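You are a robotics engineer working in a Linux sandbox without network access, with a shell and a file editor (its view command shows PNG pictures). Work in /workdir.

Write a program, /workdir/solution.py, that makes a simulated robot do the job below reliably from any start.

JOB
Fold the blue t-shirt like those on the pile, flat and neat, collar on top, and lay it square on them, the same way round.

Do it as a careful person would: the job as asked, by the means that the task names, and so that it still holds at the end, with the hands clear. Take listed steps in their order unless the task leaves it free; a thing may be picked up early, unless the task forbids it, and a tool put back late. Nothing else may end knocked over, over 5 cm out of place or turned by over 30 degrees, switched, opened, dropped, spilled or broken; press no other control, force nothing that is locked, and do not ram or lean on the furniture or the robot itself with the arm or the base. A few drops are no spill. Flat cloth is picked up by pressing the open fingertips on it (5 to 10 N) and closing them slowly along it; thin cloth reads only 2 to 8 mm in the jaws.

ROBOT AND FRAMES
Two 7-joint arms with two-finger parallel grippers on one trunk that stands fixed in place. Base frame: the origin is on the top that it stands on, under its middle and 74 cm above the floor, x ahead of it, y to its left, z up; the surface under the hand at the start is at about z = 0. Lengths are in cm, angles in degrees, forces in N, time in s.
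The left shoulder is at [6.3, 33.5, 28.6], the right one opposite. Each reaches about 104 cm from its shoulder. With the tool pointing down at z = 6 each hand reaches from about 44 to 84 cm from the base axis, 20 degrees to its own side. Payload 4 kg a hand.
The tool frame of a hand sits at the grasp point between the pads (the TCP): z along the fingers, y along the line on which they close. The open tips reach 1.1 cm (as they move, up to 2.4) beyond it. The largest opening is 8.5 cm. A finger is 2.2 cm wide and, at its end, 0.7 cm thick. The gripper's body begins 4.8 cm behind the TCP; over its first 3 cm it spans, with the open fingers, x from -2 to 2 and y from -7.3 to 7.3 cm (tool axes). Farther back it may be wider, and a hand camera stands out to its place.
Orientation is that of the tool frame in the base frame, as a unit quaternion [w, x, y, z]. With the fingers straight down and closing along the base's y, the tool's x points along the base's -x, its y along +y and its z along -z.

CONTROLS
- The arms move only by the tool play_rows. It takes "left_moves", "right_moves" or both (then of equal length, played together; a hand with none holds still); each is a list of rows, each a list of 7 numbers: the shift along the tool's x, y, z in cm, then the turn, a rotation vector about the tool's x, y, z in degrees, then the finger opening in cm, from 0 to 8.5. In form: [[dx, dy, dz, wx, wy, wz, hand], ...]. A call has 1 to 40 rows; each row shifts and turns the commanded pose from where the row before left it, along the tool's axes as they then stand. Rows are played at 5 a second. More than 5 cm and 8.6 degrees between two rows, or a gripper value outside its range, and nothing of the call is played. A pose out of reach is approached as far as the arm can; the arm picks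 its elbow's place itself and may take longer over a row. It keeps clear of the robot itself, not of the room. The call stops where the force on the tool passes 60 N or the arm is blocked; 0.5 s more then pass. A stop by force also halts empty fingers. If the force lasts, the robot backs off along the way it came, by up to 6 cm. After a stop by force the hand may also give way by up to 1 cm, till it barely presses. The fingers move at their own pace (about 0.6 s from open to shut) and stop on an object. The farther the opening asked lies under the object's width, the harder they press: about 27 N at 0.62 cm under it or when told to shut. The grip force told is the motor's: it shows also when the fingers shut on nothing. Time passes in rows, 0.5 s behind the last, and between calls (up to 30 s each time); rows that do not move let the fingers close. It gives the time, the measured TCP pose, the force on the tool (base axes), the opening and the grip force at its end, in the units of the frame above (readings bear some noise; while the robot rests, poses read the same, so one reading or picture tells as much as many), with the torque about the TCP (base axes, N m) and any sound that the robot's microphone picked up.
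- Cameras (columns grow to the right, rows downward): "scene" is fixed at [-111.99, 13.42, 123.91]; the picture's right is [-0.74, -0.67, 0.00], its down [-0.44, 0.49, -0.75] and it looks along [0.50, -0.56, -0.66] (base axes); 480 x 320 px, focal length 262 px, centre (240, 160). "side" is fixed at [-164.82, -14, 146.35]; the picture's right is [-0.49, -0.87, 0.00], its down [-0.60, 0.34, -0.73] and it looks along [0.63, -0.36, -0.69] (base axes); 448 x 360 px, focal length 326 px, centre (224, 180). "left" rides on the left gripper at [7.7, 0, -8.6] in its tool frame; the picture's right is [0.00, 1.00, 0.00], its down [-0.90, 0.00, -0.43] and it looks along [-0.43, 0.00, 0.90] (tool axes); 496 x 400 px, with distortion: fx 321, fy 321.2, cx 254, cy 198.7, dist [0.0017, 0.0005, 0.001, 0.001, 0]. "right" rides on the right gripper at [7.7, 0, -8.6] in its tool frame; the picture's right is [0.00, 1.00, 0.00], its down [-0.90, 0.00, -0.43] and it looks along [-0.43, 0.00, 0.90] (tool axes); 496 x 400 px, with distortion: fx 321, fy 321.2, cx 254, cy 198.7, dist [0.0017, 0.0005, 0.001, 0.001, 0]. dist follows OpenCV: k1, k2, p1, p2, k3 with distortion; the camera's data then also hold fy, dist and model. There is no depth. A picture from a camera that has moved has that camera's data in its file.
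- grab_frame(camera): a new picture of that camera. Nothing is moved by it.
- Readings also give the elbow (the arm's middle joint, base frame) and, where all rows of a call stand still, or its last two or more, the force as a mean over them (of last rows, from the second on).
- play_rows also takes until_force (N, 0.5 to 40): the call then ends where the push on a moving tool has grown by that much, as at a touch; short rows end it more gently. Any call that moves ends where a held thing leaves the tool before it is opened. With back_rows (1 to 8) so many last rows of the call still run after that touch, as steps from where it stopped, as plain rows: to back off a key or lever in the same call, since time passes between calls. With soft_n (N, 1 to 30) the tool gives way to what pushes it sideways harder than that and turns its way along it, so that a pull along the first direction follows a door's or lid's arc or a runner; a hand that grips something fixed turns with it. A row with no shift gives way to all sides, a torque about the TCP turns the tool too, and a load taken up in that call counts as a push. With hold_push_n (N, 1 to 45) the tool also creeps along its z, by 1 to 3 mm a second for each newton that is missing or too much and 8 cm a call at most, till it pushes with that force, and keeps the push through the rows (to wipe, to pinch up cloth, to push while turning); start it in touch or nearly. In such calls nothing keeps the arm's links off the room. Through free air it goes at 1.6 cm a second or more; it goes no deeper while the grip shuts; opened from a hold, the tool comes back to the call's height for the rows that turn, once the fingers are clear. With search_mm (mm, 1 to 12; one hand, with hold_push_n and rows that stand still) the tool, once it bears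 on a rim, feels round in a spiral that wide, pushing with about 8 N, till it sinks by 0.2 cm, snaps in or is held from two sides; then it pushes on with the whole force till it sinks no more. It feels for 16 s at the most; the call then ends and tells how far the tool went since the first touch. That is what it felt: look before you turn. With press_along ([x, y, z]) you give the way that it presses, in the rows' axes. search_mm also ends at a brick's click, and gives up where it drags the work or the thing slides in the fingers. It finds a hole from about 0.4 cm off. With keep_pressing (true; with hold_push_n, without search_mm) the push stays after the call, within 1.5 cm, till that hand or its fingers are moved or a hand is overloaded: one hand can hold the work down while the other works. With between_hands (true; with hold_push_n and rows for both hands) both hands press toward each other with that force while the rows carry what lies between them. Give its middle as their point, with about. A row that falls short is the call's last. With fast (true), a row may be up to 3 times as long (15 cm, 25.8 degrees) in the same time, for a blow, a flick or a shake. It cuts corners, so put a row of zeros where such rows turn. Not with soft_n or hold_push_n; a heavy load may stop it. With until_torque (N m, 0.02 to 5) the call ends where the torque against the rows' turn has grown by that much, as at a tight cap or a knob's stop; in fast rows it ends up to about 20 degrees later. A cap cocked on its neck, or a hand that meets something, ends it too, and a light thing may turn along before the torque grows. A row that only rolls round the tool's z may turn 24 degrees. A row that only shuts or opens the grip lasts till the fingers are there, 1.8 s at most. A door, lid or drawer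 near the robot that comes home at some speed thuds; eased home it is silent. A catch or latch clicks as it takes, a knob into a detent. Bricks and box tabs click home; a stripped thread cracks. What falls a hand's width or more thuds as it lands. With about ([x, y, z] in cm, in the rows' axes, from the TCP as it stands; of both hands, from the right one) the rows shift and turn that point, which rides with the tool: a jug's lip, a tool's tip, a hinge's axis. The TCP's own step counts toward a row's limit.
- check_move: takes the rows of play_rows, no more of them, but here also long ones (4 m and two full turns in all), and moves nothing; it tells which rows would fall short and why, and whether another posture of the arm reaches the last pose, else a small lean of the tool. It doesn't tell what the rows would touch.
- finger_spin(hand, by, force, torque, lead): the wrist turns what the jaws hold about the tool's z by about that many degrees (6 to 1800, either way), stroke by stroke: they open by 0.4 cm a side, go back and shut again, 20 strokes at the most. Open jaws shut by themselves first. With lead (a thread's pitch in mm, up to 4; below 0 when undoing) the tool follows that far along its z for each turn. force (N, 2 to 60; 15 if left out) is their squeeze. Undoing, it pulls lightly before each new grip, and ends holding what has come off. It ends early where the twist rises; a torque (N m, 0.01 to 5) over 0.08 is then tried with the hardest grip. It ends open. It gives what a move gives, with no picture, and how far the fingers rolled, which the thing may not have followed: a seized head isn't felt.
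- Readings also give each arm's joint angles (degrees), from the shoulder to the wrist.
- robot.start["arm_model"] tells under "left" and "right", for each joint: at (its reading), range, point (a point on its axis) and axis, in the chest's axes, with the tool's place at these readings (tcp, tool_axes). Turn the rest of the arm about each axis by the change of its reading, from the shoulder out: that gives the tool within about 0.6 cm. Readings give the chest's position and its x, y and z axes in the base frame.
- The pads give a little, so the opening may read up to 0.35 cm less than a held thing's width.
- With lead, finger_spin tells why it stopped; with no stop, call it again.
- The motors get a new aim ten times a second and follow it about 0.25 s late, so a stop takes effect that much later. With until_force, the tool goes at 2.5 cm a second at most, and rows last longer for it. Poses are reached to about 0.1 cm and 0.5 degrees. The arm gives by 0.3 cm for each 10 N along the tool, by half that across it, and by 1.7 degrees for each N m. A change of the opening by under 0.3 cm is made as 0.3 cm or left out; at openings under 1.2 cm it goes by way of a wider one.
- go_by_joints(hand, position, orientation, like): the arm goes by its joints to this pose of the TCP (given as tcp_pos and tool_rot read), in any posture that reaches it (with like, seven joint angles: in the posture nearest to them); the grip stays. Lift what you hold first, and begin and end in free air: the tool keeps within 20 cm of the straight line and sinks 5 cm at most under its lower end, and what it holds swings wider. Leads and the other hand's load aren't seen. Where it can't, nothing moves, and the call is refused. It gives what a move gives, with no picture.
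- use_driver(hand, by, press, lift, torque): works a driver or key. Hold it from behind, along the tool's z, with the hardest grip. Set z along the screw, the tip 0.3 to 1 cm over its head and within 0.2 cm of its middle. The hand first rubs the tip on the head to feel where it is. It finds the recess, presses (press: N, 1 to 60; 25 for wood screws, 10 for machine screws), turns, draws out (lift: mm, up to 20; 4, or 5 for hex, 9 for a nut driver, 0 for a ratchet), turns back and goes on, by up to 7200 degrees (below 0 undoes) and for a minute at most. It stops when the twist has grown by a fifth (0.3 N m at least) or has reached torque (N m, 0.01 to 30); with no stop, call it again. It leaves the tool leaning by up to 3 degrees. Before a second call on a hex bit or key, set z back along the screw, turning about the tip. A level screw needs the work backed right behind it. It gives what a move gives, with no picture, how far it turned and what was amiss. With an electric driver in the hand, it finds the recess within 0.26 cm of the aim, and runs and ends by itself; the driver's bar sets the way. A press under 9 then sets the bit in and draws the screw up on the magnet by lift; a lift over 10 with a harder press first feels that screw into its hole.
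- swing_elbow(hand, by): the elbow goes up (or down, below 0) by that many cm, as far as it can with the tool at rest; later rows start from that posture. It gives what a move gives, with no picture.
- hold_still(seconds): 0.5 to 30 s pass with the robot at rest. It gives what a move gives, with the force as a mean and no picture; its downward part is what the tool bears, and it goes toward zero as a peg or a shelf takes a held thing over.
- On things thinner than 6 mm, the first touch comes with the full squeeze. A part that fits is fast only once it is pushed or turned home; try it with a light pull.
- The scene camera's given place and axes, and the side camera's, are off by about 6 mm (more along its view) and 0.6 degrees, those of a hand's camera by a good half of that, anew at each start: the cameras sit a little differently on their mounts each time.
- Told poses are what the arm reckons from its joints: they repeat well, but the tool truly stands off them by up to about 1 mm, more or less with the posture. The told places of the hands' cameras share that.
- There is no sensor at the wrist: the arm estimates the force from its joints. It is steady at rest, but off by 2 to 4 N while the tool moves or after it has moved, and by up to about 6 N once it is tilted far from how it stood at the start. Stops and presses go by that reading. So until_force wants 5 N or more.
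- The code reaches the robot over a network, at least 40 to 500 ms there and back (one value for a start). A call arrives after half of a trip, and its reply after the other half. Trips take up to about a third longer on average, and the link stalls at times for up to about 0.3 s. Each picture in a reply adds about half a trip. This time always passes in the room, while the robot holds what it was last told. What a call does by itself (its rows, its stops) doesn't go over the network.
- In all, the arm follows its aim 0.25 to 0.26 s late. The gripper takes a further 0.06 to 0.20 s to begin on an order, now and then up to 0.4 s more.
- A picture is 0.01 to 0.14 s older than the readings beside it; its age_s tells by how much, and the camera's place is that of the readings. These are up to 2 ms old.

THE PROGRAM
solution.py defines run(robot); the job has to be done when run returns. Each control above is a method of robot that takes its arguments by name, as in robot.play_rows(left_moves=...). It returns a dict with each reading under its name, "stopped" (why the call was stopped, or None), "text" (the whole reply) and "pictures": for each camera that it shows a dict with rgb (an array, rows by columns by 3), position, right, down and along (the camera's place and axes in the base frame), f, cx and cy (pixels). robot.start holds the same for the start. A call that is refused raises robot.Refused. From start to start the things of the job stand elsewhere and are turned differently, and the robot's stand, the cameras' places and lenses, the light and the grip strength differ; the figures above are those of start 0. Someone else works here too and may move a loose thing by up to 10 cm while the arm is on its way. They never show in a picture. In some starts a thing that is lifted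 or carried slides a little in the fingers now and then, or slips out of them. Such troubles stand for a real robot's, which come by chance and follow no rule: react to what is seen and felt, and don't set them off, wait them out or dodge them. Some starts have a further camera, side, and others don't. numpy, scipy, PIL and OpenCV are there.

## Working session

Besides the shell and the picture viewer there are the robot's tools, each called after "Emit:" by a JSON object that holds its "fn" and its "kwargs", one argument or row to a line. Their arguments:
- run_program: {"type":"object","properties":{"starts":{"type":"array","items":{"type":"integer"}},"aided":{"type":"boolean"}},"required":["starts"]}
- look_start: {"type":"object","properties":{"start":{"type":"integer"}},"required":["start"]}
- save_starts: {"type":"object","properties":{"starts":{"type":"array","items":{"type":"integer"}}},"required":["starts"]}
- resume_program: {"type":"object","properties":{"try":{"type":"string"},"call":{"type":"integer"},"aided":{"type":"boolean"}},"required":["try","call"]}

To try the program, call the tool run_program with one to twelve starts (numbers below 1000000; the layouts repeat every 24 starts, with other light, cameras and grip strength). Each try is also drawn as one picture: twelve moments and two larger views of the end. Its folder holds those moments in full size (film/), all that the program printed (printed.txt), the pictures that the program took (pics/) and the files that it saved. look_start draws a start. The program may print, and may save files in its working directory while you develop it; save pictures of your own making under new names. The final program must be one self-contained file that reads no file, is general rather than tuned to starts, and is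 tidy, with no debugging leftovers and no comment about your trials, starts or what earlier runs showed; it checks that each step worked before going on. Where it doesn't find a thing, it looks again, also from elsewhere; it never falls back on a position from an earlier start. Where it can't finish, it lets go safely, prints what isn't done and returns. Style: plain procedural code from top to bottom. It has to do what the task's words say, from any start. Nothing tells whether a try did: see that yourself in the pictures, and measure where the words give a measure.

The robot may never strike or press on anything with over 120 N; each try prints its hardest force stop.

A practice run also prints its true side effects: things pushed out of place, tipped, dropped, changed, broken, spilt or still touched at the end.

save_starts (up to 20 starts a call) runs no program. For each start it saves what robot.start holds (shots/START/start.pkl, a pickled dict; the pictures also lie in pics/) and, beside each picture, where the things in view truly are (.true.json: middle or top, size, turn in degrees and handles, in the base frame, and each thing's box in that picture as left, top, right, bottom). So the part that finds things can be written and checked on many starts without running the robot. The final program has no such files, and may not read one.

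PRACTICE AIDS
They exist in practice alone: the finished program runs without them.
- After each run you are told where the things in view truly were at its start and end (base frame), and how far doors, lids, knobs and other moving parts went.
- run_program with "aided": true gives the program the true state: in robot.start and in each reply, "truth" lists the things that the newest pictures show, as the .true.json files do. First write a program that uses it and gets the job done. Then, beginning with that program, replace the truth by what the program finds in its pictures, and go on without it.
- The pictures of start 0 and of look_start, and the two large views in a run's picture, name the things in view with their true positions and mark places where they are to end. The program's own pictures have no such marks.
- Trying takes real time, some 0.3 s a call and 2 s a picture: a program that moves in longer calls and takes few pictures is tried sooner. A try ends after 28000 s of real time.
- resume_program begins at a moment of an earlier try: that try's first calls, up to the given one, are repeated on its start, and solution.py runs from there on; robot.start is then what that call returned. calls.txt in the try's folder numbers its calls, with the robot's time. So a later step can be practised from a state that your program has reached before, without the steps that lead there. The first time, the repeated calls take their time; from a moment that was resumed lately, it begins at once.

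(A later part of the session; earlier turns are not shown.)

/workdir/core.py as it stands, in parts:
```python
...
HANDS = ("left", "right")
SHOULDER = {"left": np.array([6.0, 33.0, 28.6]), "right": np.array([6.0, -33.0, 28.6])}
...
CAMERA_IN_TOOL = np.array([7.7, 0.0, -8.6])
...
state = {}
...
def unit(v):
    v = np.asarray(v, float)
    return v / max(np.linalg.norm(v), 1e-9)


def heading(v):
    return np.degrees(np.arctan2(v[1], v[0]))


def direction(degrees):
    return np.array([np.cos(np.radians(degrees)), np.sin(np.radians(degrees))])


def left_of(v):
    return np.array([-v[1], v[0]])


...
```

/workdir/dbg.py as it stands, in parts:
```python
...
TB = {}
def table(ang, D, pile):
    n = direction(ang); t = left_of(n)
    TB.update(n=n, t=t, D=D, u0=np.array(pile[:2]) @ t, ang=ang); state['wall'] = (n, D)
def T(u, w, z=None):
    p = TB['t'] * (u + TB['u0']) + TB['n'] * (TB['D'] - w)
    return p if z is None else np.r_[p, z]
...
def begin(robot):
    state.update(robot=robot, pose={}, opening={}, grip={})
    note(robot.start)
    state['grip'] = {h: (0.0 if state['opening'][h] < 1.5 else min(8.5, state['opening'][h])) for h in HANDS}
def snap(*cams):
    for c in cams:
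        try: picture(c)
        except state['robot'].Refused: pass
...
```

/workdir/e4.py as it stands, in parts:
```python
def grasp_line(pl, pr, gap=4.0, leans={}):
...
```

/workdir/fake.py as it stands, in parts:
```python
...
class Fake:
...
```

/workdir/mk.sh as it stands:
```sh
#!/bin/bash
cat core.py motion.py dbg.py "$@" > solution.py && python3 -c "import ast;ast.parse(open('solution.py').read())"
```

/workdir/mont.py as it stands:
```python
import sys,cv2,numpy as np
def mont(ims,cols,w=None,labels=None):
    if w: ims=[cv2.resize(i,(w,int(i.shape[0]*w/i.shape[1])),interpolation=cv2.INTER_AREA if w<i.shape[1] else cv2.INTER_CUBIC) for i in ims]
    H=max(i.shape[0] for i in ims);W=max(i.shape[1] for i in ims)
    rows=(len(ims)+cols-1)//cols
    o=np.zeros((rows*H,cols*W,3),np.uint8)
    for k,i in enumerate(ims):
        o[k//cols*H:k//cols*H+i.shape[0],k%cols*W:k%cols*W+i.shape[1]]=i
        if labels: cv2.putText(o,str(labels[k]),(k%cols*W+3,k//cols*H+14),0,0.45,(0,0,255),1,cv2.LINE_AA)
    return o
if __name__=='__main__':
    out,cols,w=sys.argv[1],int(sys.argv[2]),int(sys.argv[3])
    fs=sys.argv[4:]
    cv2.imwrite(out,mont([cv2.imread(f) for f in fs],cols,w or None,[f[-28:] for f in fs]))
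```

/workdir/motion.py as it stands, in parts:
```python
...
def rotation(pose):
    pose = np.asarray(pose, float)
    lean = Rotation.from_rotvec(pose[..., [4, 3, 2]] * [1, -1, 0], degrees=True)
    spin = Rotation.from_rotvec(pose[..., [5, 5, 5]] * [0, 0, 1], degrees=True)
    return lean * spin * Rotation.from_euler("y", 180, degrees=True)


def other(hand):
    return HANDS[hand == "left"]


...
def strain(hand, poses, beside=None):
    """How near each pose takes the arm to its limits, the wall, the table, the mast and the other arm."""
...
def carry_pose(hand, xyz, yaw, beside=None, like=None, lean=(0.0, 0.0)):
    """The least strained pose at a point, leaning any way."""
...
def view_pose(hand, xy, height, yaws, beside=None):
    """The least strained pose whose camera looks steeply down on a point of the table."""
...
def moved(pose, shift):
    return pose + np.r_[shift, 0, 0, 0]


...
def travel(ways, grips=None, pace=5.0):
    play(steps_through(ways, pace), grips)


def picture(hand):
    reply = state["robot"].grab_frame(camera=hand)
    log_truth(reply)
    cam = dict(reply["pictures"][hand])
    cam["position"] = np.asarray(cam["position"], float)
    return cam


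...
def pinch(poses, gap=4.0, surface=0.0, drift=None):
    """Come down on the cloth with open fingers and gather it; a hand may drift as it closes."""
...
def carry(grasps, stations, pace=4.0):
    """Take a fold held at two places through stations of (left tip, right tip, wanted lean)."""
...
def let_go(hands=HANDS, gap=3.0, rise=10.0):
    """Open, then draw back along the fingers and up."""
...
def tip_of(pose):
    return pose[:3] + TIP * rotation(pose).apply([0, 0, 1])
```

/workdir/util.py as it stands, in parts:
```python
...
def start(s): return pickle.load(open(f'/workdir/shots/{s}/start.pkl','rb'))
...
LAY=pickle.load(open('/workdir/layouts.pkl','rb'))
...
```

```bash
cd /workdir && cat orth.py show.py util.py && cat runs/013_start5/printed.txt && ls runs/013_start5 runs/013_start5/pics && cat runs/013_start5/calls.txt && KW="dict(k=14,u0=5,u1=63,w0=-2,w1=50)" python3 orth.py 013_start5 3 38 51; nproc; free -g
```

```text
import sys,glob,os
from util import *
run=sorted(glob.glob(f'runs/{sys.argv[1]}*'))[-1];s=int(run.split('start')[1]);z=float(sys.argv[2])
fs=[glob.glob(f'{run}/pics/{int(n):03d}_*.png')[0] for n in sys.argv[3:]]
kw=eval(os.environ.get('KW','{}'))
cv2.imwrite('v/a.png',mont([tortho(loadpic(f),s,z,**kw) for f in fs],int(os.environ.get('C',min(2,len(fs)))),None,[os.path.basename(f) for f in fs]))
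import sys,glob,os,cv2,numpy as np,json
from util import *
# show.py run cols [first] [last]: scene/side pictures are cropped to the work area
run=sorted(glob.glob(f'runs/{sys.argv[1]}*'))[-1];cols=int(sys.argv[2])
fs=sorted(glob.glob(run+'/pics/*.png'));fs=[f for f in fs if not os.path.basename(f).startswith('000')]
a=int(sys.argv[3]) if len(sys.argv)>3 else 0;b=int(sys.argv[4]) if len(sys.argv)>4 else 9999
fs=[f for f in fs if a<=int(os.path.basename(f)[:3])<=b]
if len(sys.argv)>5: fs=[f for f in fs if any(k in os.path.basename(f) for k in sys.argv[5].split(','))]
ims=[]
for f in fs:
    c=loadpic(f);im=c['rgb'][...,::-1]
    if 'dist' not in c:
        uv,z=proj(c,[35,-22,25]);r=c['f']*58/z;s=400/(2*r)
        im=cv2.warpAffine(np.ascontiguousarray(im),np.array([[s,0,248-s*uv[0]],[0,s,200-s*uv[1]]]),(496,400),flags=cv2.INTER_CUBIC)
    ims.append(np.ascontiguousarray(im))
cv2.imwrite('v/a.png',mont(ims,cols,int(os.environ.get('W',400)),[os.path.basename(f) for f in fs]))
import numpy as np,cv2,pickle,json
from mont import mont
def proj(c,P):
    d=np.asarray(P,float)-np.asarray(c['position'])
    z=d@np.asarray(c['along']);x=d@np.asarray(c['right'])/z;y=d@np.asarray(c['down'])/z
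    if 'dist' in c:
        k1,k2,p1,p2,k3=c['dist'];r=x*x+y*y;g=1+k1*r+k2*r*r+k3*r**3
        x,y=x*g+2*p1*x*y+p2*(r+2*x*x),y*g+p1*(r+2*y*y)+2*p2*x*y
    return np.stack([c['cx']+c['f']*x,c['cy']+c.get('fy',c['f'])*y],-1),z
def ortho(c,x0=-40,x1=100,y0=-100,y1=70,s=4,z=0):
    # rows: x from x1 down to x0; cols: y from y1 to y0
    X,Y=np.meshgrid(np.arange(x1,x0,-1/s),np.arange(y1,y0,-1/s),indexing='ij')
    uv,d=proj(c,np.stack([X,Y,np.full_like(X,z)],-1))
    uv[d<1]=-1000
    uv=uv.astype(np.float32)
    return cv2.remap(np.ascontiguousarray(c['rgb'][...,::-1]),uv[...,0],uv[...,1],cv2.INTER_LINEAR)
def grid(im,x0=-40,x1=100,y0=-100,y1=70,s=4,step=20):
    for x in range(int(np.ceil(x0/step))*step,int(x1)+1,step):
        for y in range(int(np.ceil(y0/step))*step,int(y1)+1,step):
            cv2.drawMarker(im,(int((y1-y)*s),int((x1-x)*s)),(0,0,255),0,6)
        cv2.putText(im,str(x),(0,int((x1-x)*s)),0,.35,(0,255,255))
    for y in range(int(np.ceil(y0/step))*step,int(y1)+1,step): cv2.putText(im,str(y),(int((y1-y)*s),10),0,.35,(0,255,255))
    return im
def start(s): return pickle.load(open(f'/workdir/shots/{s}/start.pkl','rb'))
def loadpic(path):
    c=json.load(open(path[:-4]+'.json'));c['rgb']=cv2.imread(path)[...,::-1].copy();return c
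LAY=pickle.load(open('/workdir/layouts.pkl','rb'))
def tframe(s):
    L=LAY[s%24];a=45 if L['a']>20 else 0;D=45 if a else 65
    n=np.array([np.cos(np.radians(a)),np.sin(np.radians(a)),0]);t=np.array([-n[1],n[0],0]);u0=np.array(L['pile']['centre'])@t
    return lambda u,w,z:(np.asarray(u)[...,None]+u0)*t+(D-np.asarray(w)[...,None])*n+[0,0,z]
def tortho(c,s,z=1,u0=-22,u1=90,w0=-3,w1=72,k=8,g=True):
    U,W=np.meshgrid(np.arange(u1,u0,-1/k),np.arange(w0,w1,1/k))
    uv,d=proj(c,tframe(s)(U,W,z));uv[d<1]=-1000;uv=uv.astype(np.float32)
    im=cv2.remap(np.ascontiguousarray(c['rgb'][...,::-1]),uv[...,0],uv[...,1],cv2.INTER_CUBIC)
    if g:
        for u in range(int(np.ceil(u0/10))*10,int(u1)+1,10):
            cv2.putText(im,str(u),(int((u1-u)*k)-8,12),0,.4,(0,255,255))
            for w in range(int(np.ceil(w0/10))*10,int(w1),10): cv2.drawMarker(im,(int((u1-u)*k),int((w-w0)*k)),(0,0,255),0,6)
        for w in range(int(np.ceil(w0/10))*10,int(w1),10): cv2.putText(im,str(w),(0,int((w-w0)*k)+4),0,.4,(0,255,255))
    return im
[9s t=45.5] play  l:[61.2, 35.8, 12.3] [0, 0, 132] Fz-0.5 o4.05 r:[21.3, 37.8, 12.4] [0, 0, 312] Fz0.4 o4.05
      J [78, 31, 12, 102, -8, 48, -15] dE2 c0 [-32, 34, -34, 105, 24, 49, 118] dE10 c0
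[26s t=49.4] play  l:[61.1, 35.9, 2.7] [0, 0, 133] Fz3.0 o0.27 r:[21.1, 37.6, 2.6] [0, 0, 312] Fz5.4 o0.19
      J [76, 42, 9, 106, -10, 33, -14] dE2 c0 [-26, 44, -27, 110, 33, 34, 111] dE10 c0
[47s t=53.3] play  l:[59.8, 7.7, 34.0] [6, 5, 132] Fz-1.4 o0.27 r:[20.2, 9.7, 34.1] [9, 8, 312] Fz-1.2 o0.19
      J [51, 15, 18, 84, 3, 80, 13] dE2 c0 [-3, 44, -36, 42, 20, 88, 112] dE7 c0
   own [[62.2, 14.5, 0.5], [18.1, 13.6, 0.6], [18.6, 9.3, 8.4], [66.0, 4.2, 9.4]] neck [40.7, 4.2, 0.2] open 0.14 top 33.1
   own [[62.2, 14.5, 0.5], [18.1, 13.6, 0.6], [18.6, 9.8, 8.3], [66.7, 5.4, 9.4]] neck [40.7, 4.2, 0.2] open 0.14 top 33.1
[77s t=58.1] play  l:[61.3, 36.3, 3.4] [9, 8, 133] Fz2.1 o0.27 r:[21.3, 38.2, 3.0] [15, 14, 313] Fz0.9 o0.19
      J [86, 44, 13, 99, 2, 43, -31] dE4 c0 [-47, 45, -35, 122, 29, 12, 126] dE13 c0
[86s t=60.5] play  l:[61.3, 37.6, 13.3] [9, 8, 133] Fz-1.2 o3.0 r:[21.5, 40.3, 12.7] [15, 14, 312] Fz-1.0 o3.0
      J [87, 35, 13, 94, 4, 58, -31] dE3 c0 [-63, 35, -54, 119, 22, 29, 131] dE16 c1
[88s t=63.3] play  l:[71.9, 18.0, 38.0] [0, 0, 133] Fz-0.3 o8.53 r:[39.9, 27.8, 44.8] [10, 11, 225] Fz-0.6 o8.53
      J [67, -2, 19, 96, 1, 87, -1] dE1 c0 [-29, 2, -46, 81, -6, 84, 28] dE1 c0
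   own [[62.8, 15.1, 0.4], [17.7, 14.3, 0.3], [18.0, 15.4, 1.5], [65.5, 12.7, 1.9]] neck [40.8, 4.2, 0.3] open 0.45 top 5.5
[90s t=66.9] play  l:[53.5, 9.2, 12.4] [0, 0, 42] Fz-0.9 o3.97 r:[54.5, 33.2, 12.4] [0, 0, 222] Fz0.2 o4.08
      J [24, 37, -19, 93, 15, 53, 89] dE6 c0 [10, 22, -42, 127, 24, 39, -27] dE9 c0
[141s t=75.9] play  l:[53.2, 9.1, 2.9] [0, 0, 42] Fz7.0 o0.81 r:[54.7, 33.0, 2.8] [0, 0, 222] Fz13.2 o0.76
      J [26, 46, -16, 97, 19, 40, 86] dE6 c0 [28, 35, -22, 133, 41, 19, -43] dE7 c0
[167s t=79.7] play  l:[46.0, 10.4, 53.6] [17, -17, 45] Fz-0.9 o0.43 r:[45.0, 34.7, 53.8] [11, 0, 226] Fz-0.6 o0.27
      J [26, 24, -24, 39, 10, 95, 92] dE4 c0 [-30, -5, -50, 67, -1, 106, 25] dE3 c0
   own [[44.5, 8.5, 41.1], [45.3, 7.7, 15.3], [40.3, 16.6, 4.1], [50.2, 17.9, 33.1]] neck [43.8, 5.0, 39.8] open 0.1 top 53.2
   own [[44.5, 8.4, 41.1], [45.3, 7.9, 15.3], [40.8, 16.5, 4.1], [50.6, 17.7, 33.2]] neck [44.8, 5.4, 39.7] open 0.1 top 53.2
[204s t=86.2] play  l:[48.1, 10.5, 3.4] [18, -18, 45] Fz3.8 o0.43 r:[48.1, 34.4, 3.4] [14, -14, 225] Fz2.4 o0.27
      J [32, 42, -6, 113, 21, 0, 78] dE3 c0 [53, 34, 1, 136, 59, 23, -64] dE0 c0
[217s t=89.0] play  l:[50.6, 10.5, 12.8] [17, -17, 45] Fz1.7 o3.05 r:[50.2, 34.4, 13.1] [14, -14, 225] Fz-0.5 o2.97
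      J [24, 29, -17, 114, 20, 15, 80] dE5 c0 [45, 18, -13, 130, 36, 43, -42] dE3 c0
[218s t=92.2] play  l:[72.0, 17.9, 38.0] [0, 0, 45] Fz0.7 o8.53 r:[33.9, 27.8, 44.7] [10, 11, 225] Fz0.0 o8.53
      J [18, -2, -28, 95, -1, 87, 89] dE0 c0 [10, 5, 4, 78, -10, 86, 38] dE0 c0
   own [[38.8, 6.9, 0.5], [30.8, 7.1, 0.4], [39.5, 16.5, 0.1], [33.0, 18.1, 0.9]] neck [35.7, 4.8, 0.4] open 0.27 top 6.3
runs/013_start5:
calls.txt
film
film.png
pics
printed.txt
solution.py

runs/013_start5/pics:
032_scene.json
032_scene.png
033_side.json
033_side.png
038_right.json
038_right.png
039_scene.json
039_scene.png
044_scene.json
044_scene.png
045_side.json
045_side.png
051_right.json
051_right.png
052_scene.json
052_scene.png
053_side.json
053_side.png
1 2.4 s play_rows
2 2.5 s grab_frame
3 2.7 s grab_frame
4 6.4 s play_rows
5 6.5 s grab_frame
6 12.1 s play_rows
7 14.0 s play_rows
8 17.6 s play_rows
9 17.8 s grab_frame
10 18.0 s grab_frame
11 21.7 s play_rows
12 30.5 s play_rows
13 30.6 s grab_frame
14 30.8 s grab_frame
15 35.9 s play_rows
16 36.0 s grab_frame
17 38.1 s play_rows
18 39.6 s play_rows
19 43.0 s play_rows
20 45.5 s play_rows
21 49.4 s play_rows
22 53.3 s play_rows
23 53.4 s grab_frame
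24 53.7 s grab_frame
25 58.1 s play_rows
26 60.5 s play_rows
27 63.3 s play_rows
28 63.5 s grab_frame
29 63.6 s grab_frame
30 66.9 s play_rows
31 75.9 s play_rows
32 79.7 s play_rows
33 79.8 s grab_frame
34 80.0 s grab_frame
35 86.2 s play_rows
36 89.0 s play_rows
37 92.2 s play_rows
38 92.3 s grab_frame
39 92.5 s grab_frame
40 92.7 s grab_frame
2
               total        used        free      shared  buff/cache   available
Mem:               3           0           3           0           0           3
Swap:              0           0           0
```

View /workdir/v/a.png

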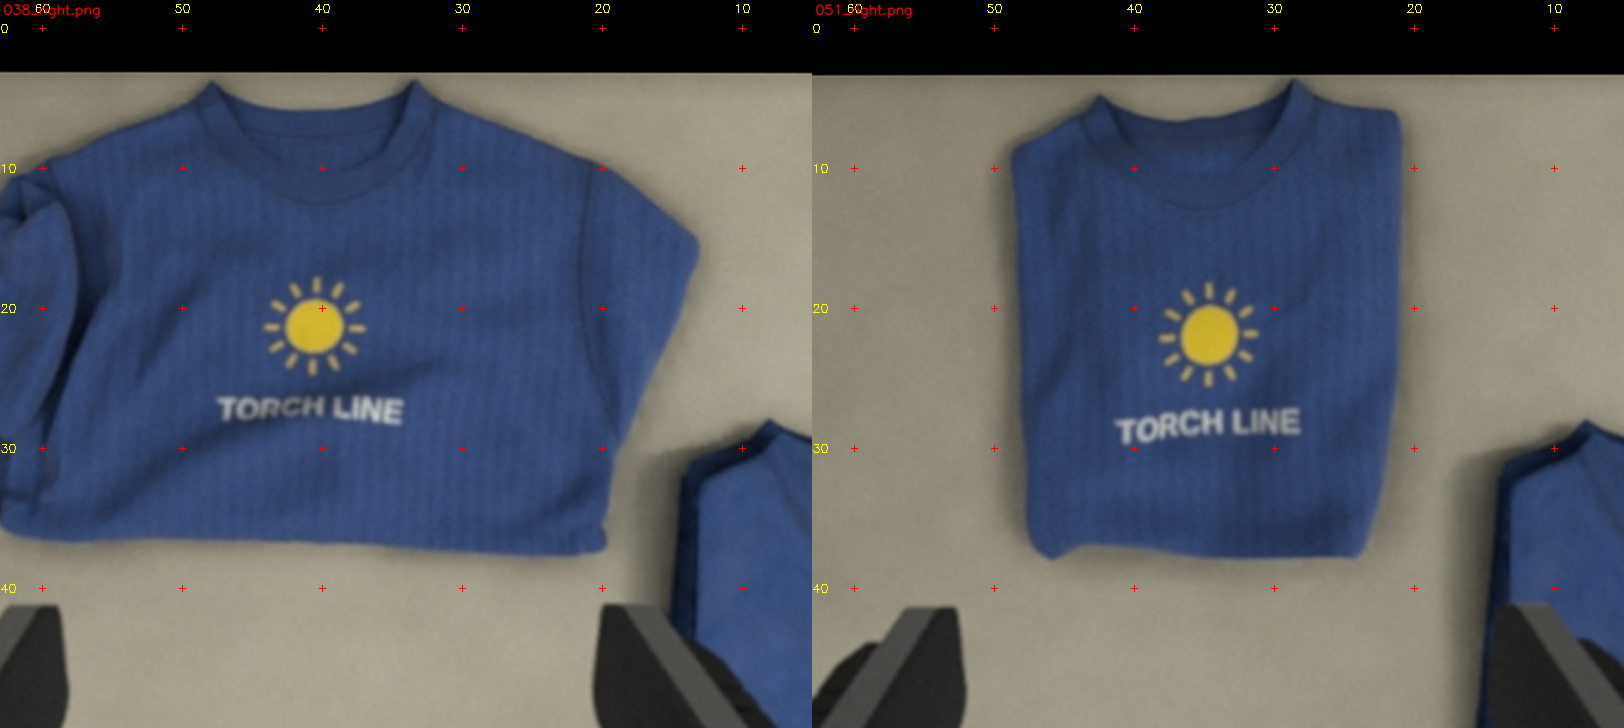

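View /workdir/runs/013_start5/film.png

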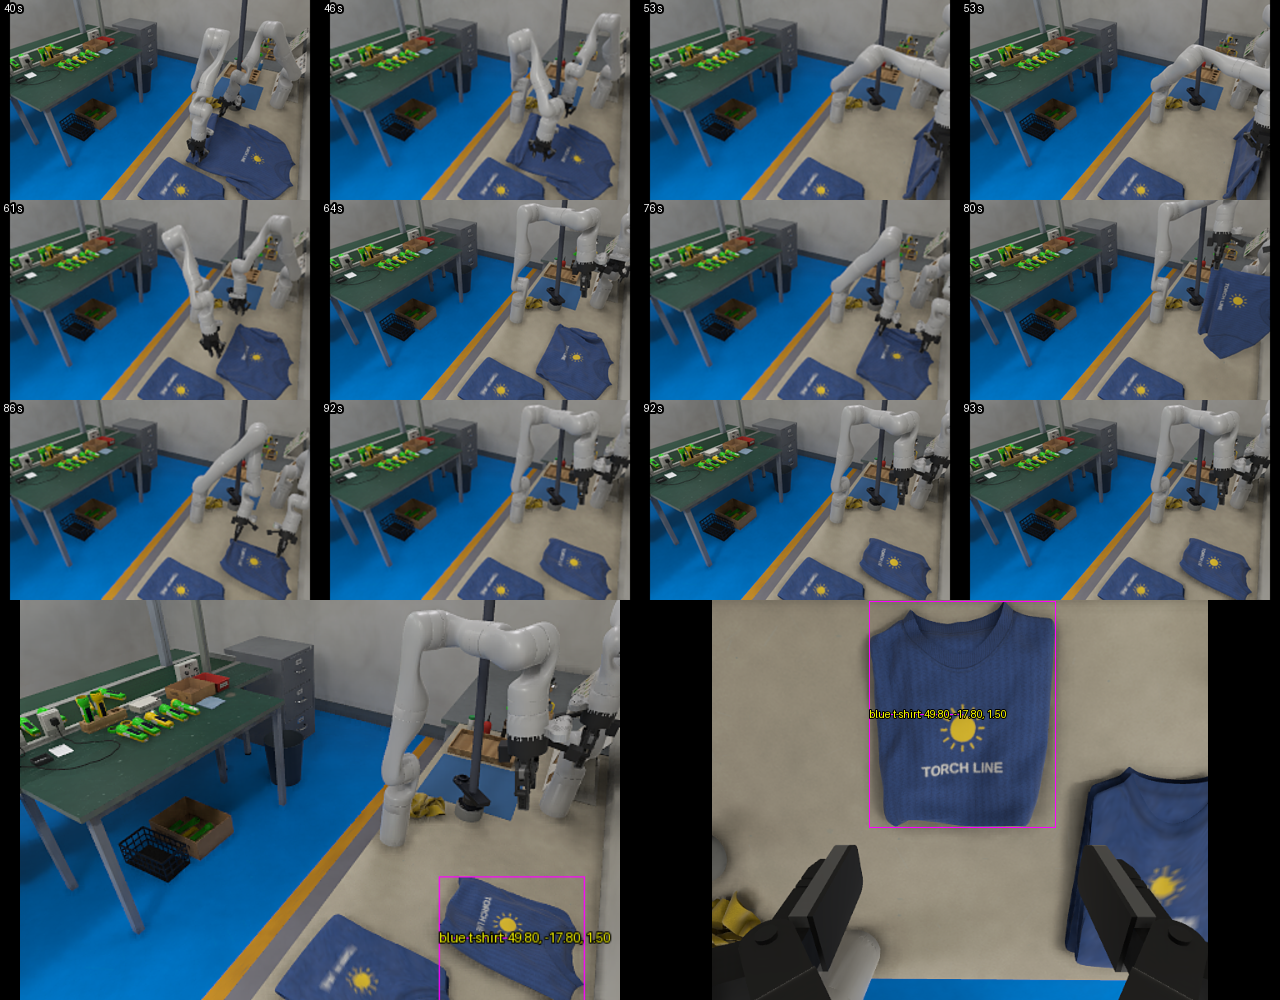

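```bash
cd /workdir && cat > lay.py <<'E'
from util import *
for s in range(24):
    L=LAY[s];a=45 if L['a']>20 else 0;D=45 if a else 65
    n=np.array([np.cos(np.radians(a)),np.sin(np.radians(a)),0]);t=np.array([-n[1],n[0],0]);c=np.array(L['pile']['centre']);u0=c@t
    UW=lambda p:(round(np.array(p)@t-u0),round(D-np.array(p)@n))
    yaw=L['pile']['yaw'] if 'yaw' in L['pile'] else None
    pw=UW(c)[1];l=UW([6.3,33.5,0])
    print(s,'AB'[a>0],'pile w',pw,'R',UW([6.3,-33.5,0]),'pole',UW([0,0,0]),'L',l,'Lreach',round(np.linalg.norm([l[0]-12,l[1]-pw-17,22])),{k:v for k,v in L['pile'].items() if k not in('centre','box','name')} if s<2 else '')
E
python3 lay.py; cat shots/5/pics/000_scene.true.json | head -c 2500; python3 -c "
import pickle;s=pickle.load(open('shots/5/start.pkl','rb'));print(s['arm_model'])"
```

```text
0 B pile w 48 R (51, 64) pole (79, 45) L (98, 17) Lreach 101 {'size': [28.6, 37.2, 2.0], 'yaw': -44.0, 'tilt': 0, 'foot_top_z': [2.0, 3.9]}
1 A pile w 45 R (24, 59) pole (58, 65) L (91, 59) Lreach 82 {'size': [28.6, 37.2, 2.0], 'yaw': -93.0, 'tilt': 0, 'foot_top_z': [2.0, 3.9]}
2 B pile w 49 R (55, 64) pole (83, 45) L (102, 17) Lreach 105 
3 A pile w 48 R (25, 59) pole (59, 65) L (92, 59) Lreach 83 
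4 B pile w 47 R (56, 64) pole (84, 45) L (103, 17) Lreach 105 
5 B pile w 47 R (55, 64) pole (83, 45) L (102, 17) Lreach 104 
6 B pile w 48 R (51, 64) pole (79, 45) L (98, 17) Lreach 101 
7 B pile w 50 R (30, 64) pole (58, 45) L (78, 17) Lreach 86 
8 A pile w 49 R (26, 59) pole (59, 65) L (92, 59) Lreach 83 
9 B pile w 47 R (55, 64) pole (84, 45) L (103, 17) Lreach 105 
10 A pile w 47 R (26, 59) pole (59, 65) L (93, 59) Lreach 84 
11 B pile w 43 R (51, 64) pole (79, 45) L (98, 17) Lreach 99 
12 B pile w 48 R (51, 64) pole (79, 45) L (98, 17) Lreach 101 
13 B pile w 42 R (51, 64) pole (79, 45) L (98, 17) Lreach 98 
14 B pile w 47 R (50, 64) pole (79, 45) L (98, 17) Lreach 100 
15 A pile w 42 R (26, 59) pole (59, 65) L (92, 59) Lreach 83 
16 B pile w 40 R (50, 64) pole (78, 45) L (98, 17) Lreach 97 
17 A pile w 47 R (25, 59) pole (59, 65) L (92, 59) Lreach 83 
18 B pile w 47 R (50, 64) pole (78, 45) L (98, 17) Lreach 100 
19 B pile w 44 R (50, 64) pole (78, 45) L (98, 17) Lreach 99 
20 A pile w 48 R (26, 59) pole (60, 65) L (93, 59) Lreach 84 
21 A pile w 48 R (25, 59) pole (59, 65) L (92, 59) Lreach 83 
22 B pile w 48 R (51, 64) pole (79, 45) L (98, 17) Lreach 101 
23 B pile w 48 R (51, 64) pole (79, 45) L (98, 17) Lreach 101 
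{"time_s": 0.0, "things": [{"name": "blue t-shirt", "centre": [36.2, -25.6, 3.3], "corners": [[13.3, -37.2, 1.8], [36.2, -47.4, 0.2], [48.4, -22.7, 5.5], [17.9, -15.3, 0.2]], "top_z": 13.2, "own_corners": [[36.2, -47.4, 0.2], [17.9, -15.3, 0.2], [42.3, -14.1, 0.1], [46.3, -25.8, 0.1]], "lies_open": 0.25, "neck": [39.7, -24.4, 7.3], "box": [293, 199, 387, 263]}, {"name": "folded blue t-shirt", "centre": [56.8, -60.3, 2.9], "size": [28.6, 37.2, 2.0], "yaw": -48.0, "tilt": 0, "foot_top_z": [2.0, 3.9], "box": [204, 251, 344, 320]}, {"name": "folded blue t-shirt", "centre": [58.0, -59.1, 0.9], "size": [28.6, 37.2, 2.0], "yaw": -50.0, "tilt": 0, "foot_top_z": [-0.4, 2.2], "box": [341, 300, 343, 317]}]}{'left': {'at': [52.97, 27.42, 1.07, 62.38, -0.52, 90.21, 127.99], 'range': [[-175.0, 175.0], [-126.0, 126.0], [-175.0, 175.0], [2.0, 145.0], [-175.0, 175.0], [-117.0, 117.0], [-175.0, 175.0]], 'point': [[6.0, 33.0, -12.83], [6.43, 33.32, 0.0], [12.77, 25.97, 18.68], [18.11, 17.85, 37.35], [30.43, 1.02, 37.42], [36.93, -7.34, 37.45], [36.91, -7.35, 20.71]], 'axis': [[0.0, 0.0, -1.0], [0.7983, 0.6022, 0.0], [0.2774, -0.3677, 0.8876], [0.7882, 0.6153, 0.0086], [0.6153, -0.7883, 0.0036], [0.7883, 0.6153, -0.0006], [-0.0005, -0.0003, -1.0]], 'slides': [False, False, False, False, False, False, False], 'tcp': [36.9, -7.36, 6.5], 'tool_axes': [[-1.0, 0.0002, 0.0005], [0.0002, 1.0, -0.0003], [-0.0005, -0.0003, -1.0]]}, 'right': {'at': [5.87, 23.33, 49.55, 79.88, -17.61, 84.81, -137.16], 'range': [[-175.0, 175.0], [-126.0, 126.0], [-175.0, 175.0], [2.0, 145.0], [-175.0, 175.0], [-117.0, 117.0], [-175.0, 175.0]], 'point': [[6.0, -33.0, -12.83], [6.05, -33.53, 0.0], [14.41, -33.32, 19.32], [23.09, -32.01, 38.45], [38.69, -45.69, 36.35], [46.43, -52.86, 35.38], [46.43, -52.83, 18.63]], 'axis':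 [[0.0, 0.0, 1.0], [-0.1022, 0.9948, 0.0], [-0.3939, -0.0405, -0.9183], [0.6288, 0.7168, -0.3013], [-0.7292, 0.6781, 0.0915], [0.681, 0.7323, -0.0001], [0.0008, -0.0006, 1.0]], 'slides': [False, False, False, False, False, False, False], 'tcp': [46.42, -52.83, 4.43], 'tool_axes': [[-1.0, 0.0014, 0.0008], [0.0014, 1.0, 0.0006], [-0.0008, 0.0006, -1.0]]}}
```

```bash
cd /workdir
python3 - <<'E'
s=open('/workdir/e4.py').read()
head=s[:s.index('def run')]
open('/workdir/xl.py','w').write(head+'''
def peek(hand, xy, frm, elev=25, dist=45, z=2):
    """oblique look at xy from table direction frm (deg, 0=+u, 90=+w)"""
    d = unit(T(np.cos(np.radians(frm)), np.sin(np.radians(frm))) - T(0, 0))
    best = None
    for yaw in heading(d) + np.array([-540, -360, -180, 0, 180, 360, 540]):
        for size in np.arange(-110, 111, 2.5):
            p = np.r_[0, 0, 0, size * direction(yaw), yaw]
            sight = rotation(p).apply([-0.5, 0, 0.87])
            want = np.r_[-d * np.cos(np.radians(elev)), -np.sin(np.radians(elev))]
            p[:3] = np.r_[xy, z] - dist * want - rotation(p).apply(CAMERA_IN_TOOL)
            c = strain(hand, p[None], state['pose'][other(hand)])[0] + 3000 * (1 - sight @ want) + 3 * max(0, 10 - p[2]) ** 2
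            if best is None or c < best[0]: best = (c, p)
    print('peek', round(best[0]), UW(best[1]), best[1][3:].round())
    travel({hand: [best[1]]}, {hand: 8.5}, 9); picture(hand)
''')
E
cat > e5.py <<'E'

def run(robot):
    table(45, 44.125, (56.8, -60.3)); begin(robot)
    peek('left', T(34, 22), 10, 25, 50)
    g = grasp_line(T(45, 36), T(26, 36), 5.0, leans={'left': 55})
    Y = -direction(42); X = -left_of(Y); O = np.array([56.8, -60.3]) - 18.6 * Y
    S = lambda x, y, z=None: O + x * X + y * Y if z is None else np.r_[O + x * X + y * Y, z]
    P = lambda u, w, z, t=None: (T(u + 9.7, w, z), T(u - 9.7, w, z), t)
    Q = lambda y, z, t=None: (S(9.0, y, z), S(-10.4, y, z), t)
    carry(g, [P(35.5, 35, 5), P(35.5, 28, 20), P(33, 20, 34), P(28, 18, 42)])
    snap('scene', 'side')
    carry(g, [P(10, 17, 42), Q(-12, 41), Q(-12, 37), Q(0, 28), Q(11, 17), Q(19, 8), Q(21, 5)], 3.5)
    snap('scene')
    let_go()
    pr = view_pose('right', T(0, 36), 55, [TB['ang'] + 180, TB['ang'] + 135, TB['ang'] + 90])
    pl = carry_pose('left', T(45, 25, 30), state['pose']['left'][5], pr)
    travel({'left': [moved(state['pose']['left'], [0, 0, 10]), pl], 'right': [moved(state['pose']['right'], [0, 0, 10]), pr]}, {h: 8.5 for h in HANDS}, 9)
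    snap('right', 'scene', 'side')
E
./mk.sh xl.py e5.py && cat > fk.py <<'E'
# fake run from the end of a try: fk.py RUN  (takes poses from its last printed lines)
import sys,re,glob,numpy as np,solution as S
from fake import Fake
run=sorted(glob.glob(f'runs/{sys.argv[1]}*'))[-1];s=int(run.split('start')[1])
L=[l for l in open(run+'/printed.txt') if ' l:[' in l][int(sys.argv[2]) if len(sys.argv)>2 else -1]
f=Fake(s%24);S.table(45,44.125,(56.8,-60.3))
for h in S.HANDS:
    m=re.search(h[0]+r':(\[.*?\]) (\[.*?\])',L);a,b=eval(m[1]),eval(m[2]);p=np.r_[S.T(*a),b]
    f.start[h+'_tcp_pos']=p[:3].tolist();f.start[h+'_tool_rot']=np.roll(S.rotation(p).as_quat(),1).tolist()
    az=S.heading(p[:3]-31*S.rotation(p).apply([0,0,1])-S.SHOULDER[h]);j=list(f.start[h+'_joint angles']);j[6]=(p[5]-az-180)*(1 if h=='right' else -1);f.start[h+'_joint angles']=j
f.r=dict(f.start);S.run(f)
E
python3 fk.py 013 | grep -v own | cut -c1-200
```

```text
peek -10 [67.6, 27.9, 20.5] [ 29. -20. -35.]
[0s t=1.9] play  l:[67.6, 27.9, 20.5] [29, -20, -35] Fz0.0 o8.5 r:[33.9, 27.8, 44.7] [10, 11, 225] Fz0.0 o8.53
      J [53, 27, 1, 62, 0, 90, 87] dE18 c0 [6, 23, 50, 80, -18, 85, 38] dE14 c0
[0s t=4.6] play  l:[43.1, 36.0, 12.4] [-39, 39, -45] Fz0.0 o5.0 r:[24.1, 36.0, 12.4] [-37, 37, 135] Fz0.0 o5.0
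      J [53, 27, 1, 62, 0, 90, 87] dE41 c1587 [6, 23, 50, 80, -18, 85, 38] dE28 c29
[0s t=7.9] play  l:[43.1, 36.0, 2.3] [-39, 39, -45] Fz0.0 o0.36 r:[24.1, 36.0, 2.3] [-37, 37, 135] Fz0.0 o0.36
      J [53, 27, 1, 62, 0, 90, 87] dE46 c1519 [6, 23, 50, 80, -18, 85, 38] dE34 c75
[0s t=12.8] play  l:[36.6, 20.1, 42.2] [26, 81, -21] Fz0.0 o0.36 r:[17.0, 19.6, 43.2] [6, 58, 151] Fz0.0 o0.36
      J [53, 27, 1, 62, 0, 90, 87] dE36 c1514 [6, 23, 50, 80, -18, 85, 38] dE16 c1
[1s t=20.5] play  l:[8.0, 47.1, 6.5] [-50, -5, -59] Fz0.0 o0.36 r:[-11.2, 50.8, 6.7] [8, 42, 140] Fz0.0 o0.36
      J [53, 27, 1, 62, 0, 90, 87] dE43 c6685 [6, 23, 50, 80, -18, 85, 38] dE50 c340
[1s t=22.4] play  l:[4.8, 43.3, 15.2] [-50, -5, -59] Fz0.0 o3.0 r:[-13.6, 54.3, 15.8] [8, 42, 140] Fz0.0 o3.0
      J [53, 27, 1, 62, 0, 90, 87] dE40 c7718 [6, 23, 50, 80, -18, 85, 38] dE47 c665
[1s t=25.9] play  l:[45.0, 25.0, 30.0] [56, 7, -59] Fz0.0 o8.5 r:[4.1, 40.1, 44.8] [15, 0, 180] Fz0.0 o8.5
      J [53, 27, 1, 62, 0, 90, 87] dE11 c4 [6, 23, 50, 80, -18, 85, 38] dE9 c0
```

```bash
cd /workdir && ls runs; for s in 24 15 5; do echo == $s; cut -c1-330 runs/010_start$s/printed.txt | grep -v own | head -34; done
```

```text
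003_start0
004_start24
005_start24
006_start24
007_start24
008_start24
009_start24
010_start15
010_start24
010_start5
011_start5
012_start5
013_start5
== 24
wall 45.0 44.625 A [21.8, 45.2] B [58.6, 47.8] R [51.3, 63.7, 28.6] pole [78.9, 44.6] L [98.0, 17.0, 28.6]
[2s t=2.8] play  l:[42.7, 33.5, 41.1] [-10, -18, 60] Fz0.8 o8.53 r:[2.8, 43.2, 39.8] [-4, -14, 75] Fz0.7 o8.53
      J [58, 32, 15, 48, -27, 94, 70] dE2 c0 [-8, 30, 11, 51, 9, 98, -86] dE1 c0
   corners [([21.7, 45.0], np.float64(0.56))]
   corners [([57.6, 47.7], np.float64(0.46))]
[8s t=8.3] play  l:[30.5, 41.6, 34.6] [-4, -18, 78] Fz1.0 o8.53 r:[-2.0, 57.9, 35.1] [0, 0, 75] Fz1.5 o8.53 left hand out of reach, approached as far as the arm can: row 3 (row 3: joint 4 at its end (1 is at the shoulder); short by 6.3 cm and 7.0 degrees)
      J [60, 60, 25, 3, -37, 104, 38] dE1 c64 [-34, 32, 10, 55, -5, 93, -62] dE1 c0
   corners [([21.9, 44.8], np.float64(0.62))]
[31s t=14.3] play  l:[25.8, 44.6, 2.9] [-2, -18, 85] Fz3.9 o0.36 r:[-2.0, 57.9, 35.1] [0, 0, 75] Fz1.6 o8.53
      J [69, 71, 24, 40, -37, 60, 48] dE4 c0 [-34, 32, 10, 55, -5, 93, -62] dE1 c0
[44s t=16.2] play  l:[31.9, 36.6, 11.8] [-6, -6, 105] Fz0.1 o0.32 r:[-2.0, 57.9, 35.1] [0, 0, 75] Fz1.6 o8.53
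      J [67, 63, 30, 41, -35, 81, 28] dE5 c0 [-34, 32, 10, 55, -5, 93, -62] dE1 c0
[69s t=19.9] play  l:[31.9, 36.6, 11.8] [-6, -6, 105] Fz0.0 o0.32 r:[52.4, 47.7, 17.4] [7, -25, 104] Fz1.5 o8.53 right hand out of reach, approached as far as the arm can: row 9 (row 9: the arm would meet the other arm; short by 1.7 cm and 2.0 degrees)
      J [67, 63, 30, 41, -35, 81, 28] dE5 c0 [-47, -35, -91, 131, -13, 61, -109] dE23 c0
   corners [([58.5, 47.9], np.float64(0.49))]
[85s t=21.9] play  l:[31.9, 36.6, 11.8] [-6, -6, 105] Fz0.0 o0.32 r:[53.9, 47.5, 8.7] [7, -26, 105] Fz0.4 o4.05 right hand out of reach, approached as far as the arm can: row 3 (row 3: the arm would meet the robot's body; short by 3.7 cm and 1.0 degrees)
      J [67, 63, 30, 41, -35, 81, 28] dE5 c0 [-59, -45, -110, 136, -28, 48, -104] dE23 c0
[157s t=30.7] play  l:[63.3, 13.9, 82.1] [63, -8, 225] Fz0.2 o0.28 r:[20.6, 13.8, 81.9] [71, 9, 325] Fz-0.2 o0.0
      J [131, -1, 38, 38, 71, 108, -91] dE1 c2 [-17, 24, -96, 37, 78, 77, 111] dE12 c0
[191s t=35.8] play  l:[63.3, 49.0, 17.9] [-16, 2, 225] Fz-0.1 o0.28 r:[20.2, 49.0, 17.9] [3, -12, 325] Fz1.7 o0.0
      J [100, 35, 36, 90, -35, 72, -98] dE9 c0 [-64, 56, -100, 120, 65, 89, 88] dE35 c0
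[211s t=38.0] play  l:[63.6, 48.9, 6.1] [-16, 2, 225] Fz0.7 o0.28 r:[20.4, 49.0, 6.1] [3, -12, 325] Fz0.2 o0.0
      J [97, 45, 30, 97, -43, 58, -89] dE9 c0 [-58, 67, -85, 129, 82, 81, 75] dE36 c0
[220s t=39.4] play  l:[63.6, 48.9, 6.1] [-16, 2, 225] Fz0.7 o3.96 r:[20.5, 49.0, 6.1] [3, -12, 325] Fz0.1 o4.0
      J [97, 45, 30, 97, -43, 58, -89] dE9 c0 [-58, 67, -85, 129, 82, 81, 75] dE36 c0
[229s t=42.0] play  l:[71.9, 24.9, 44.9] [0, 0, 165] Fz0.6 o8.53 r:[37.1, 29.7, 44.9] [11, 10, 225] Fz-0.4 o8.53
      J [103, -8, 35, 86, 4, 100, -53] dE4 c0 [-71, 9, -99, 83, 5, 84, 18] dE6 c0
== 15
wall 0.5 64.125 A [22.2, 42.6] B [58.9, 46.5] R [26.2, 58.4, 28.6] pole [59.2, 64.1] L [92.1, 57.8, 28.6]
[2s t=2.0] play  l:[45.5, 37.8, 41.8] [-8, -13, 60] Fz2.1 o8.5 r:[4.9, 38.4, 39.8] [-7, -13, 60] Fz0.9 o8.5
      J [81, 24, 40, 62, -30, 95, 72] dE6 c0 [13, -7, 38, 97, 19, 90, -95] dE4 c0
   corners [([22.3, 42.9], np.float64(0.44))]
   corners [([58.5, 46.7], np.float64(0.24))]
[5s t=5.0] play  l:[27.8, 42.4, 33.2] [-1, -4, 78] Fz2.4 o8.5 r:[-1.9, 58.1, 34.9] [0, 0, 60] Fz-0.4 o8.5 left hand out of reach, approached as far as the arm can: row 3 (row 3: joint 4 at its end (1 is at the shoulder); short by 1.9 cm and 2.0 degrees)
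      J [76, 59, 38, 3, -39, 115, 27] dE1 c77 [9, -30, 63, 104, 26, 90, -69] dE22 c0
   corners [([22.2, 42.6], np.float64(0.46))]
[28s t=10.9] play  l:[26.2, 42.3, 2.7] [0, -3, 80] Fz3.4 o0.35 r:[-1.9, 58.0, 34.9] [0, 0, 60] Fz-0.1 o8.5
      J [90, 68, 40, 52, -40, 69, 43] dE9 c0 [9, -29, 63, 104, 26, 90, -69] dE21 c0
[43s t=13.1] play  l:[32.2, 34.6, 11.9] [-25, -25, 100] Fz-1.0 o0.35 r:[-1.9, 58.0, 34.9] [0, 0, 60] Fz0.0 o8.5
      J [65, 54, 26, 72, -62, 71, 61] dE7 c0 [9, -29, 63, 104, 26, 90, -69] dE21 c0
[82s t=18.2] play  l:[32.2, 34.5, 11.9] [-25, -25, 100] Fz-0.5 o0.35 r:[22.8, 56.0, 34.9] [-9, -6, 72] Fz0.7 o8.5 right hand out of reach, approached as far as the arm can: row 4 (row 4: the arm would meet the robot's body; short by 4.8 cm and 3.0 degrees)
      J [65, 54, 26, 72, -62, 71, 61] dE7 c0 [-87, -44, -16, 120, 0, 99, -33] dE37 c91
   corners []
[99s t=20.2] play  l:[32.2, 34.5, 11.9] [-25, -25, 100] Fz-0.4 o0.35 r:[22.8, 56.5, 35.5] [-11, -5, 72] Fz16.7 o4.33 right hand out of reach, approached as far as the arm can: row 1 (row 1: the arm would meet the robot's body; short by 5.0 cm and 3.0 degrees)
      J [65, 54, 26, 72, -62, 71, 61] dE7 c0 [-87, -43, -16, 119, 1, 100, -32] dE35 c86
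[138s t=25.0] play stopped in row 1 (right hand): the arm was blocked (arm near the robot's body); the commanded pose is now the measured one l:[32.2, 34.5, 11.9] [-25, -25, 100] Fz0.5 o0.35 r:[22.7, 56.0, 35.1] [-10, -5, 432] Fz0.8 o0.0
      J [42, 54, -20, 70, -24, 54, 40] dE7 c0 [-39, -36, -9, 120, 4, 101, -75] dE14 c2138
Traceback (most recent call last):
  File "solution.py", line 489, in run
    travel(pair(ways))
    ~~~~~~^^^^^^^^^^^^
  File "solution.py", line 359, in travel
    play(steps_through(ways, pace), grips)
    ~~~~^^^^^^^^^^^^^^^^^^^^^^^^^^^^^^^^^^
  File "solution.py", line 355, in play
    raise Trouble("a move was stopped: %s" % reply["stopped"])
<run_path>.Trouble: a move was stopped: stopped in row 1 (right hand): the arm was blocked (arm near the robot's body); the commanded pose is now the measured one
== 5
wall 45.0 44.125 A [23.7, 52.0] B [59.3, 42.3] R [55.2, 63.2, 28.6] pole [82.8, 44.1] L [101.9, 16.5, 28.6]
[2s t=2.4] play  l:[46.2, 35.1, 41.2] [-5, -19, 75] Fz-0.3 o8.53 r:[4.0, 42.6, 39.8] [0, -15, 90] Fz2.0 o8.53
      J [61, 29, 11, 53, -21, 87, 52] dE1 c0 [-1, 32, 31, 50, -2, 94, -63] dE5 c0
   corners [([23.6, 51.6], np.float64(0.32))]
   corners [([58.3, 42.2], np.float64(0.35))]
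[6s t=6.4] play  l:[31.0, 47.1, 34.0] [1, -24, 91] Fz0.9 o8.53 r:[-2.0, 58.0, 35.0] [0, 0, 90] Fz0.7 o8.53 left hand out of reach, approached as far as the arm can: row 3 (row 3: joint 4 at its end (1 is at the shoulder); short by 5.0 cm and 4.0 degrees)
      J [65, 61, 18, 4, -27, 93, 22] dE1 c62 [-30, 39, 26, 44, -16, 99, -42] dE4 c0
   corners [([23.7, 51.6], np.float64(0.27))]
[27s t=12.1] play  l:[27.3, 50.0, 2.8] [2, -25, 95] Fz3.2 o0.24 r:[-2.0, 58.0, 35.0] [0, 0, 90] Fz0.8 o8.53
      J [71, 72, 16, 40, -30, 48, 32] dE3 c0 [-30, 39, 26, 44, -16, 99, -42] dE4 c0
[39s t=14.0] play  l:[33.3, 41.9, 11.9] [-22, -28, 115] Fz-0.1 o0.24 r:[-1.9, 58.0, 35.0] [0, 0, 90] Fz1.0 o8.53
      J [53, 62, 4, 48, -42, 66, 30] dE0 c0 [-30, 39, 26, 44, -16, 99, -42] dE4 c0
[61s t=17.6] play  l:[33.3, 42.0, 11.8] [-22, -28, 115] Fz-0.7 o0.24 r:[54.5, 43.0, 16.4] [-2, -15, 80] Fz1.0 o8.53
      J [53, 62, 4, 48, -42, 66, 30] dE0 c1 [26, 11, -31, 130, 14, 56, -167] dE4 c1
   corners []
[89s t=21.7] play  l:[33.3, 42.0, 11.9] [-22, -28, 115] Fz-0.9 o0.24 r:[54.5, 42.9, 2.8] [-3, -14, 80] Fz8.0 o0.27
      J [53, 62, 4, 48, -42, 66, 30] dE0 c0 [59, 33, 9, 140, 5, 21, -156] dE2 c0
[152s t=30.5] play  l:[63.6, 13.7, 81.8] [62, -16, 235] Fz-1.5 o0.24 r:[20.9, 13.8, 81.9] [71, 10, 300] Fz-0.1 o0.27
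      J [108, -2, 22, 40, 60, 99, -106] dE1 c0 [40, 12, 48, 37, -19, 63, 117] dE4 c1
[181s t=35.9] play  l:[63.5, 48.9, 17.9] [-9, -7, 235] Fz0.0 o0.24 r:[20.4, 48.8, 17.7] [4, 1, 300] Fz-0.1 o0.27
      J [93, 30, 22, 94, -27, 56, -115] dE5 c0 [9, 19, 43, 115, -22, 50, 167] dE7 c0
[197s t=38.1] play  l:[63.5, 49.0, 6.0] [-10, -6, 235] Fz0.2 o0.24 r:[20.5, 48.9, 6.2] [4, 1, 300] Fz0.2 o0.27
      J [89, 41, 16, 100, -34, 42, -105] dE4 c0 [-16, 30, 13, 123, -22, 26, 166] dE3 c0
[204s t=39.6] play  l:[63.5, 49.0, 6.0] [-10, -6, 235] Fz-0.3 o4.05 r:[20.5, 48.9, 6.2] [4, 1, 300] Fz0.5 o3.97
      J [89, 41, 16, 100, -34, 42, -105] dE4 c0 [-15, 31, 13, 122, -22, 27, 166] dE3 c0
[214s t=43.0] play  l:[71.9, 25.0, 45.0] [0, 0, 165] Fz-1.2 o8.53 r:[37.2, 29.7, 44.7] [11, 10, 225] Fz-0.5 o8.53
      J [80, 0, 19, 81, 0, 100, -45] dE1 c0 [5, 0, -5, 83, -8, 85, 35] dE0 c0
```

```bash
cd /workdir && cat > e5.py <<'E'

def run(robot):
    table(45, 44.125, (56.8, -60.3)); begin(robot)
    peek('right', T(26, 26), 150, 35, 32)
    g = {'left': np.r_[T(45, 36, 2.4), -55 * direction(135), 135], 'right': np.r_[T(26, 36, 2.4), 0, 0, 135]}
    g['left'][:2] -= tip_of(g['left'])[:2] - T(45, 36)
    travel({h: [moved(g[h], [0, 0, 12])] for h in HANDS}, {h: 5.0 for h in HANDS}, 8)
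    pinch(g, 5.0)
    Y = -direction(42); X = -left_of(Y); O = np.array([56.8, -60.3]) - 18.6 * Y
    S = lambda x, y, z=None: O + x * X + y * Y if z is None else np.r_[O + x * X + y * Y, z]
    P = lambda u, w, z, t=None: (T(u + 9.7, w, z), T(u - 9.7, w, z), t)
    Q = lambda y, z, t=None: (S(9.0, y, z), S(-10.4, y, z), t)
    carry(g, [P(35.5, 35, 5), P(35.5, 28, 20), P(33, 20, 34), P(28, 18, 42)])
    snap('scene', 'side')
    carry(g, [P(10, 17, 42), Q(-12, 41), Q(-12, 37), Q(0, 28), Q(11, 17), Q(19, 8), Q(21, 5)], 3.5)
    snap('scene')
    let_go()
    pr = view_pose('right', T(0, 36), 55, [TB['ang'] + 180, TB['ang'] + 135, TB['ang'] + 90])
    pl = carry_pose('left', T(45, 25, 30), state['pose']['left'][5], pr)
    travel({'left': [moved(state['pose']['left'], [-4, 4, 5]), pl], 'right': [moved(state['pose']['right'], [0, 0, 10]), pr]}, {h: 8.5 for h in HANDS}, 9)
    snap('right', 'scene', 'side')
E
./mk.sh xl.py e5.py && python3 fk.py 013 | grep -v own | cut -c1-200
```

```text
peek -10 [12.5, 33.8, 15.8] [ -6.  24. 105.]
[0s t=2.5] play  l:[72.0, 17.9, 38.0] [0, 0, 45] Fz0.0 o8.53 r:[12.5, 33.8, 15.8] [-6, 24, 105] Fz0.0 o8.5
      J [53, 27, 1, 62, 0, 90, 87] dE21 c0 [6, 23, 50, 80, -18, 85, 38] dE19 c0
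[0s t=4.6] play  l:[46.9, 36.0, 14.4] [39, -39, 135] Fz0.0 o5.0 r:[26.0, 36.0, 14.4] [0, 0, 135] Fz0.0 o5.0
      J [53, 27, 1, 62, 0, 90, 87] dE13 c0 [6, 23, 50, 80, -18, 85, 38] dE2 c0
[0s t=7.9] play  l:[46.9, 36.0, 2.3] [39, -39, 135] Fz0.0 o0.36 r:[26.0, 36.0, 2.4] [0, 0, 135] Fz0.0 o0.36
      J [53, 27, 1, 62, 0, 90, 87] dE25 c0 [6, 23, 50, 80, -18, 85, 38] dE11 c0
[0s t=11.6] play  l:[39.6, 18.0, 43.3] [39, -39, 135] Fz0.0 o0.36 r:[18.3, 18.6, 44.3] [11, 11, 135] Fz0.0 o0.36
      J [53, 27, 1, 62, 0, 90, 87] dE13 c0 [6, 23, 50, 80, -18, 85, 38] dE5 c0
[1s t=17.9] play  l:[11.1, 48.1, 6.2] [32, -51, 141] Fz0.0 o0.36 r:[-10.3, 49.7, 7.3] [3, 3, 132] Fz0.0 o0.36
      J [53, 27, 1, 62, 0, 90, 87] dE38 c0 [6, 23, 50, 80, -18, 85, 38] dE31 c0
[1s t=19.8] play  l:[16.9, 46.8, 14.3] [32, -51, 141] Fz0.0 o3.0 r:[-10.2, 50.1, 17.3] [3, 3, 132] Fz0.0 o3.0
      J [53, 27, 1, 62, 0, 90, 87] dE27 c0 [6, 23, 50, 80, -18, 85, 38] dE29 c0
[1s t=22.3] play  l:[45.0, 25.0, 30.0] [0, 0, 141] Fz0.0 o8.5 r:[4.1, 40.1, 44.8] [15, 0, 180] Fz0.0 o8.5
      J [53, 27, 1, 62, 0, 90, 87] dE8 c0 [6, 23, 50, 80, -18, 85, 38] dE9 c0
```

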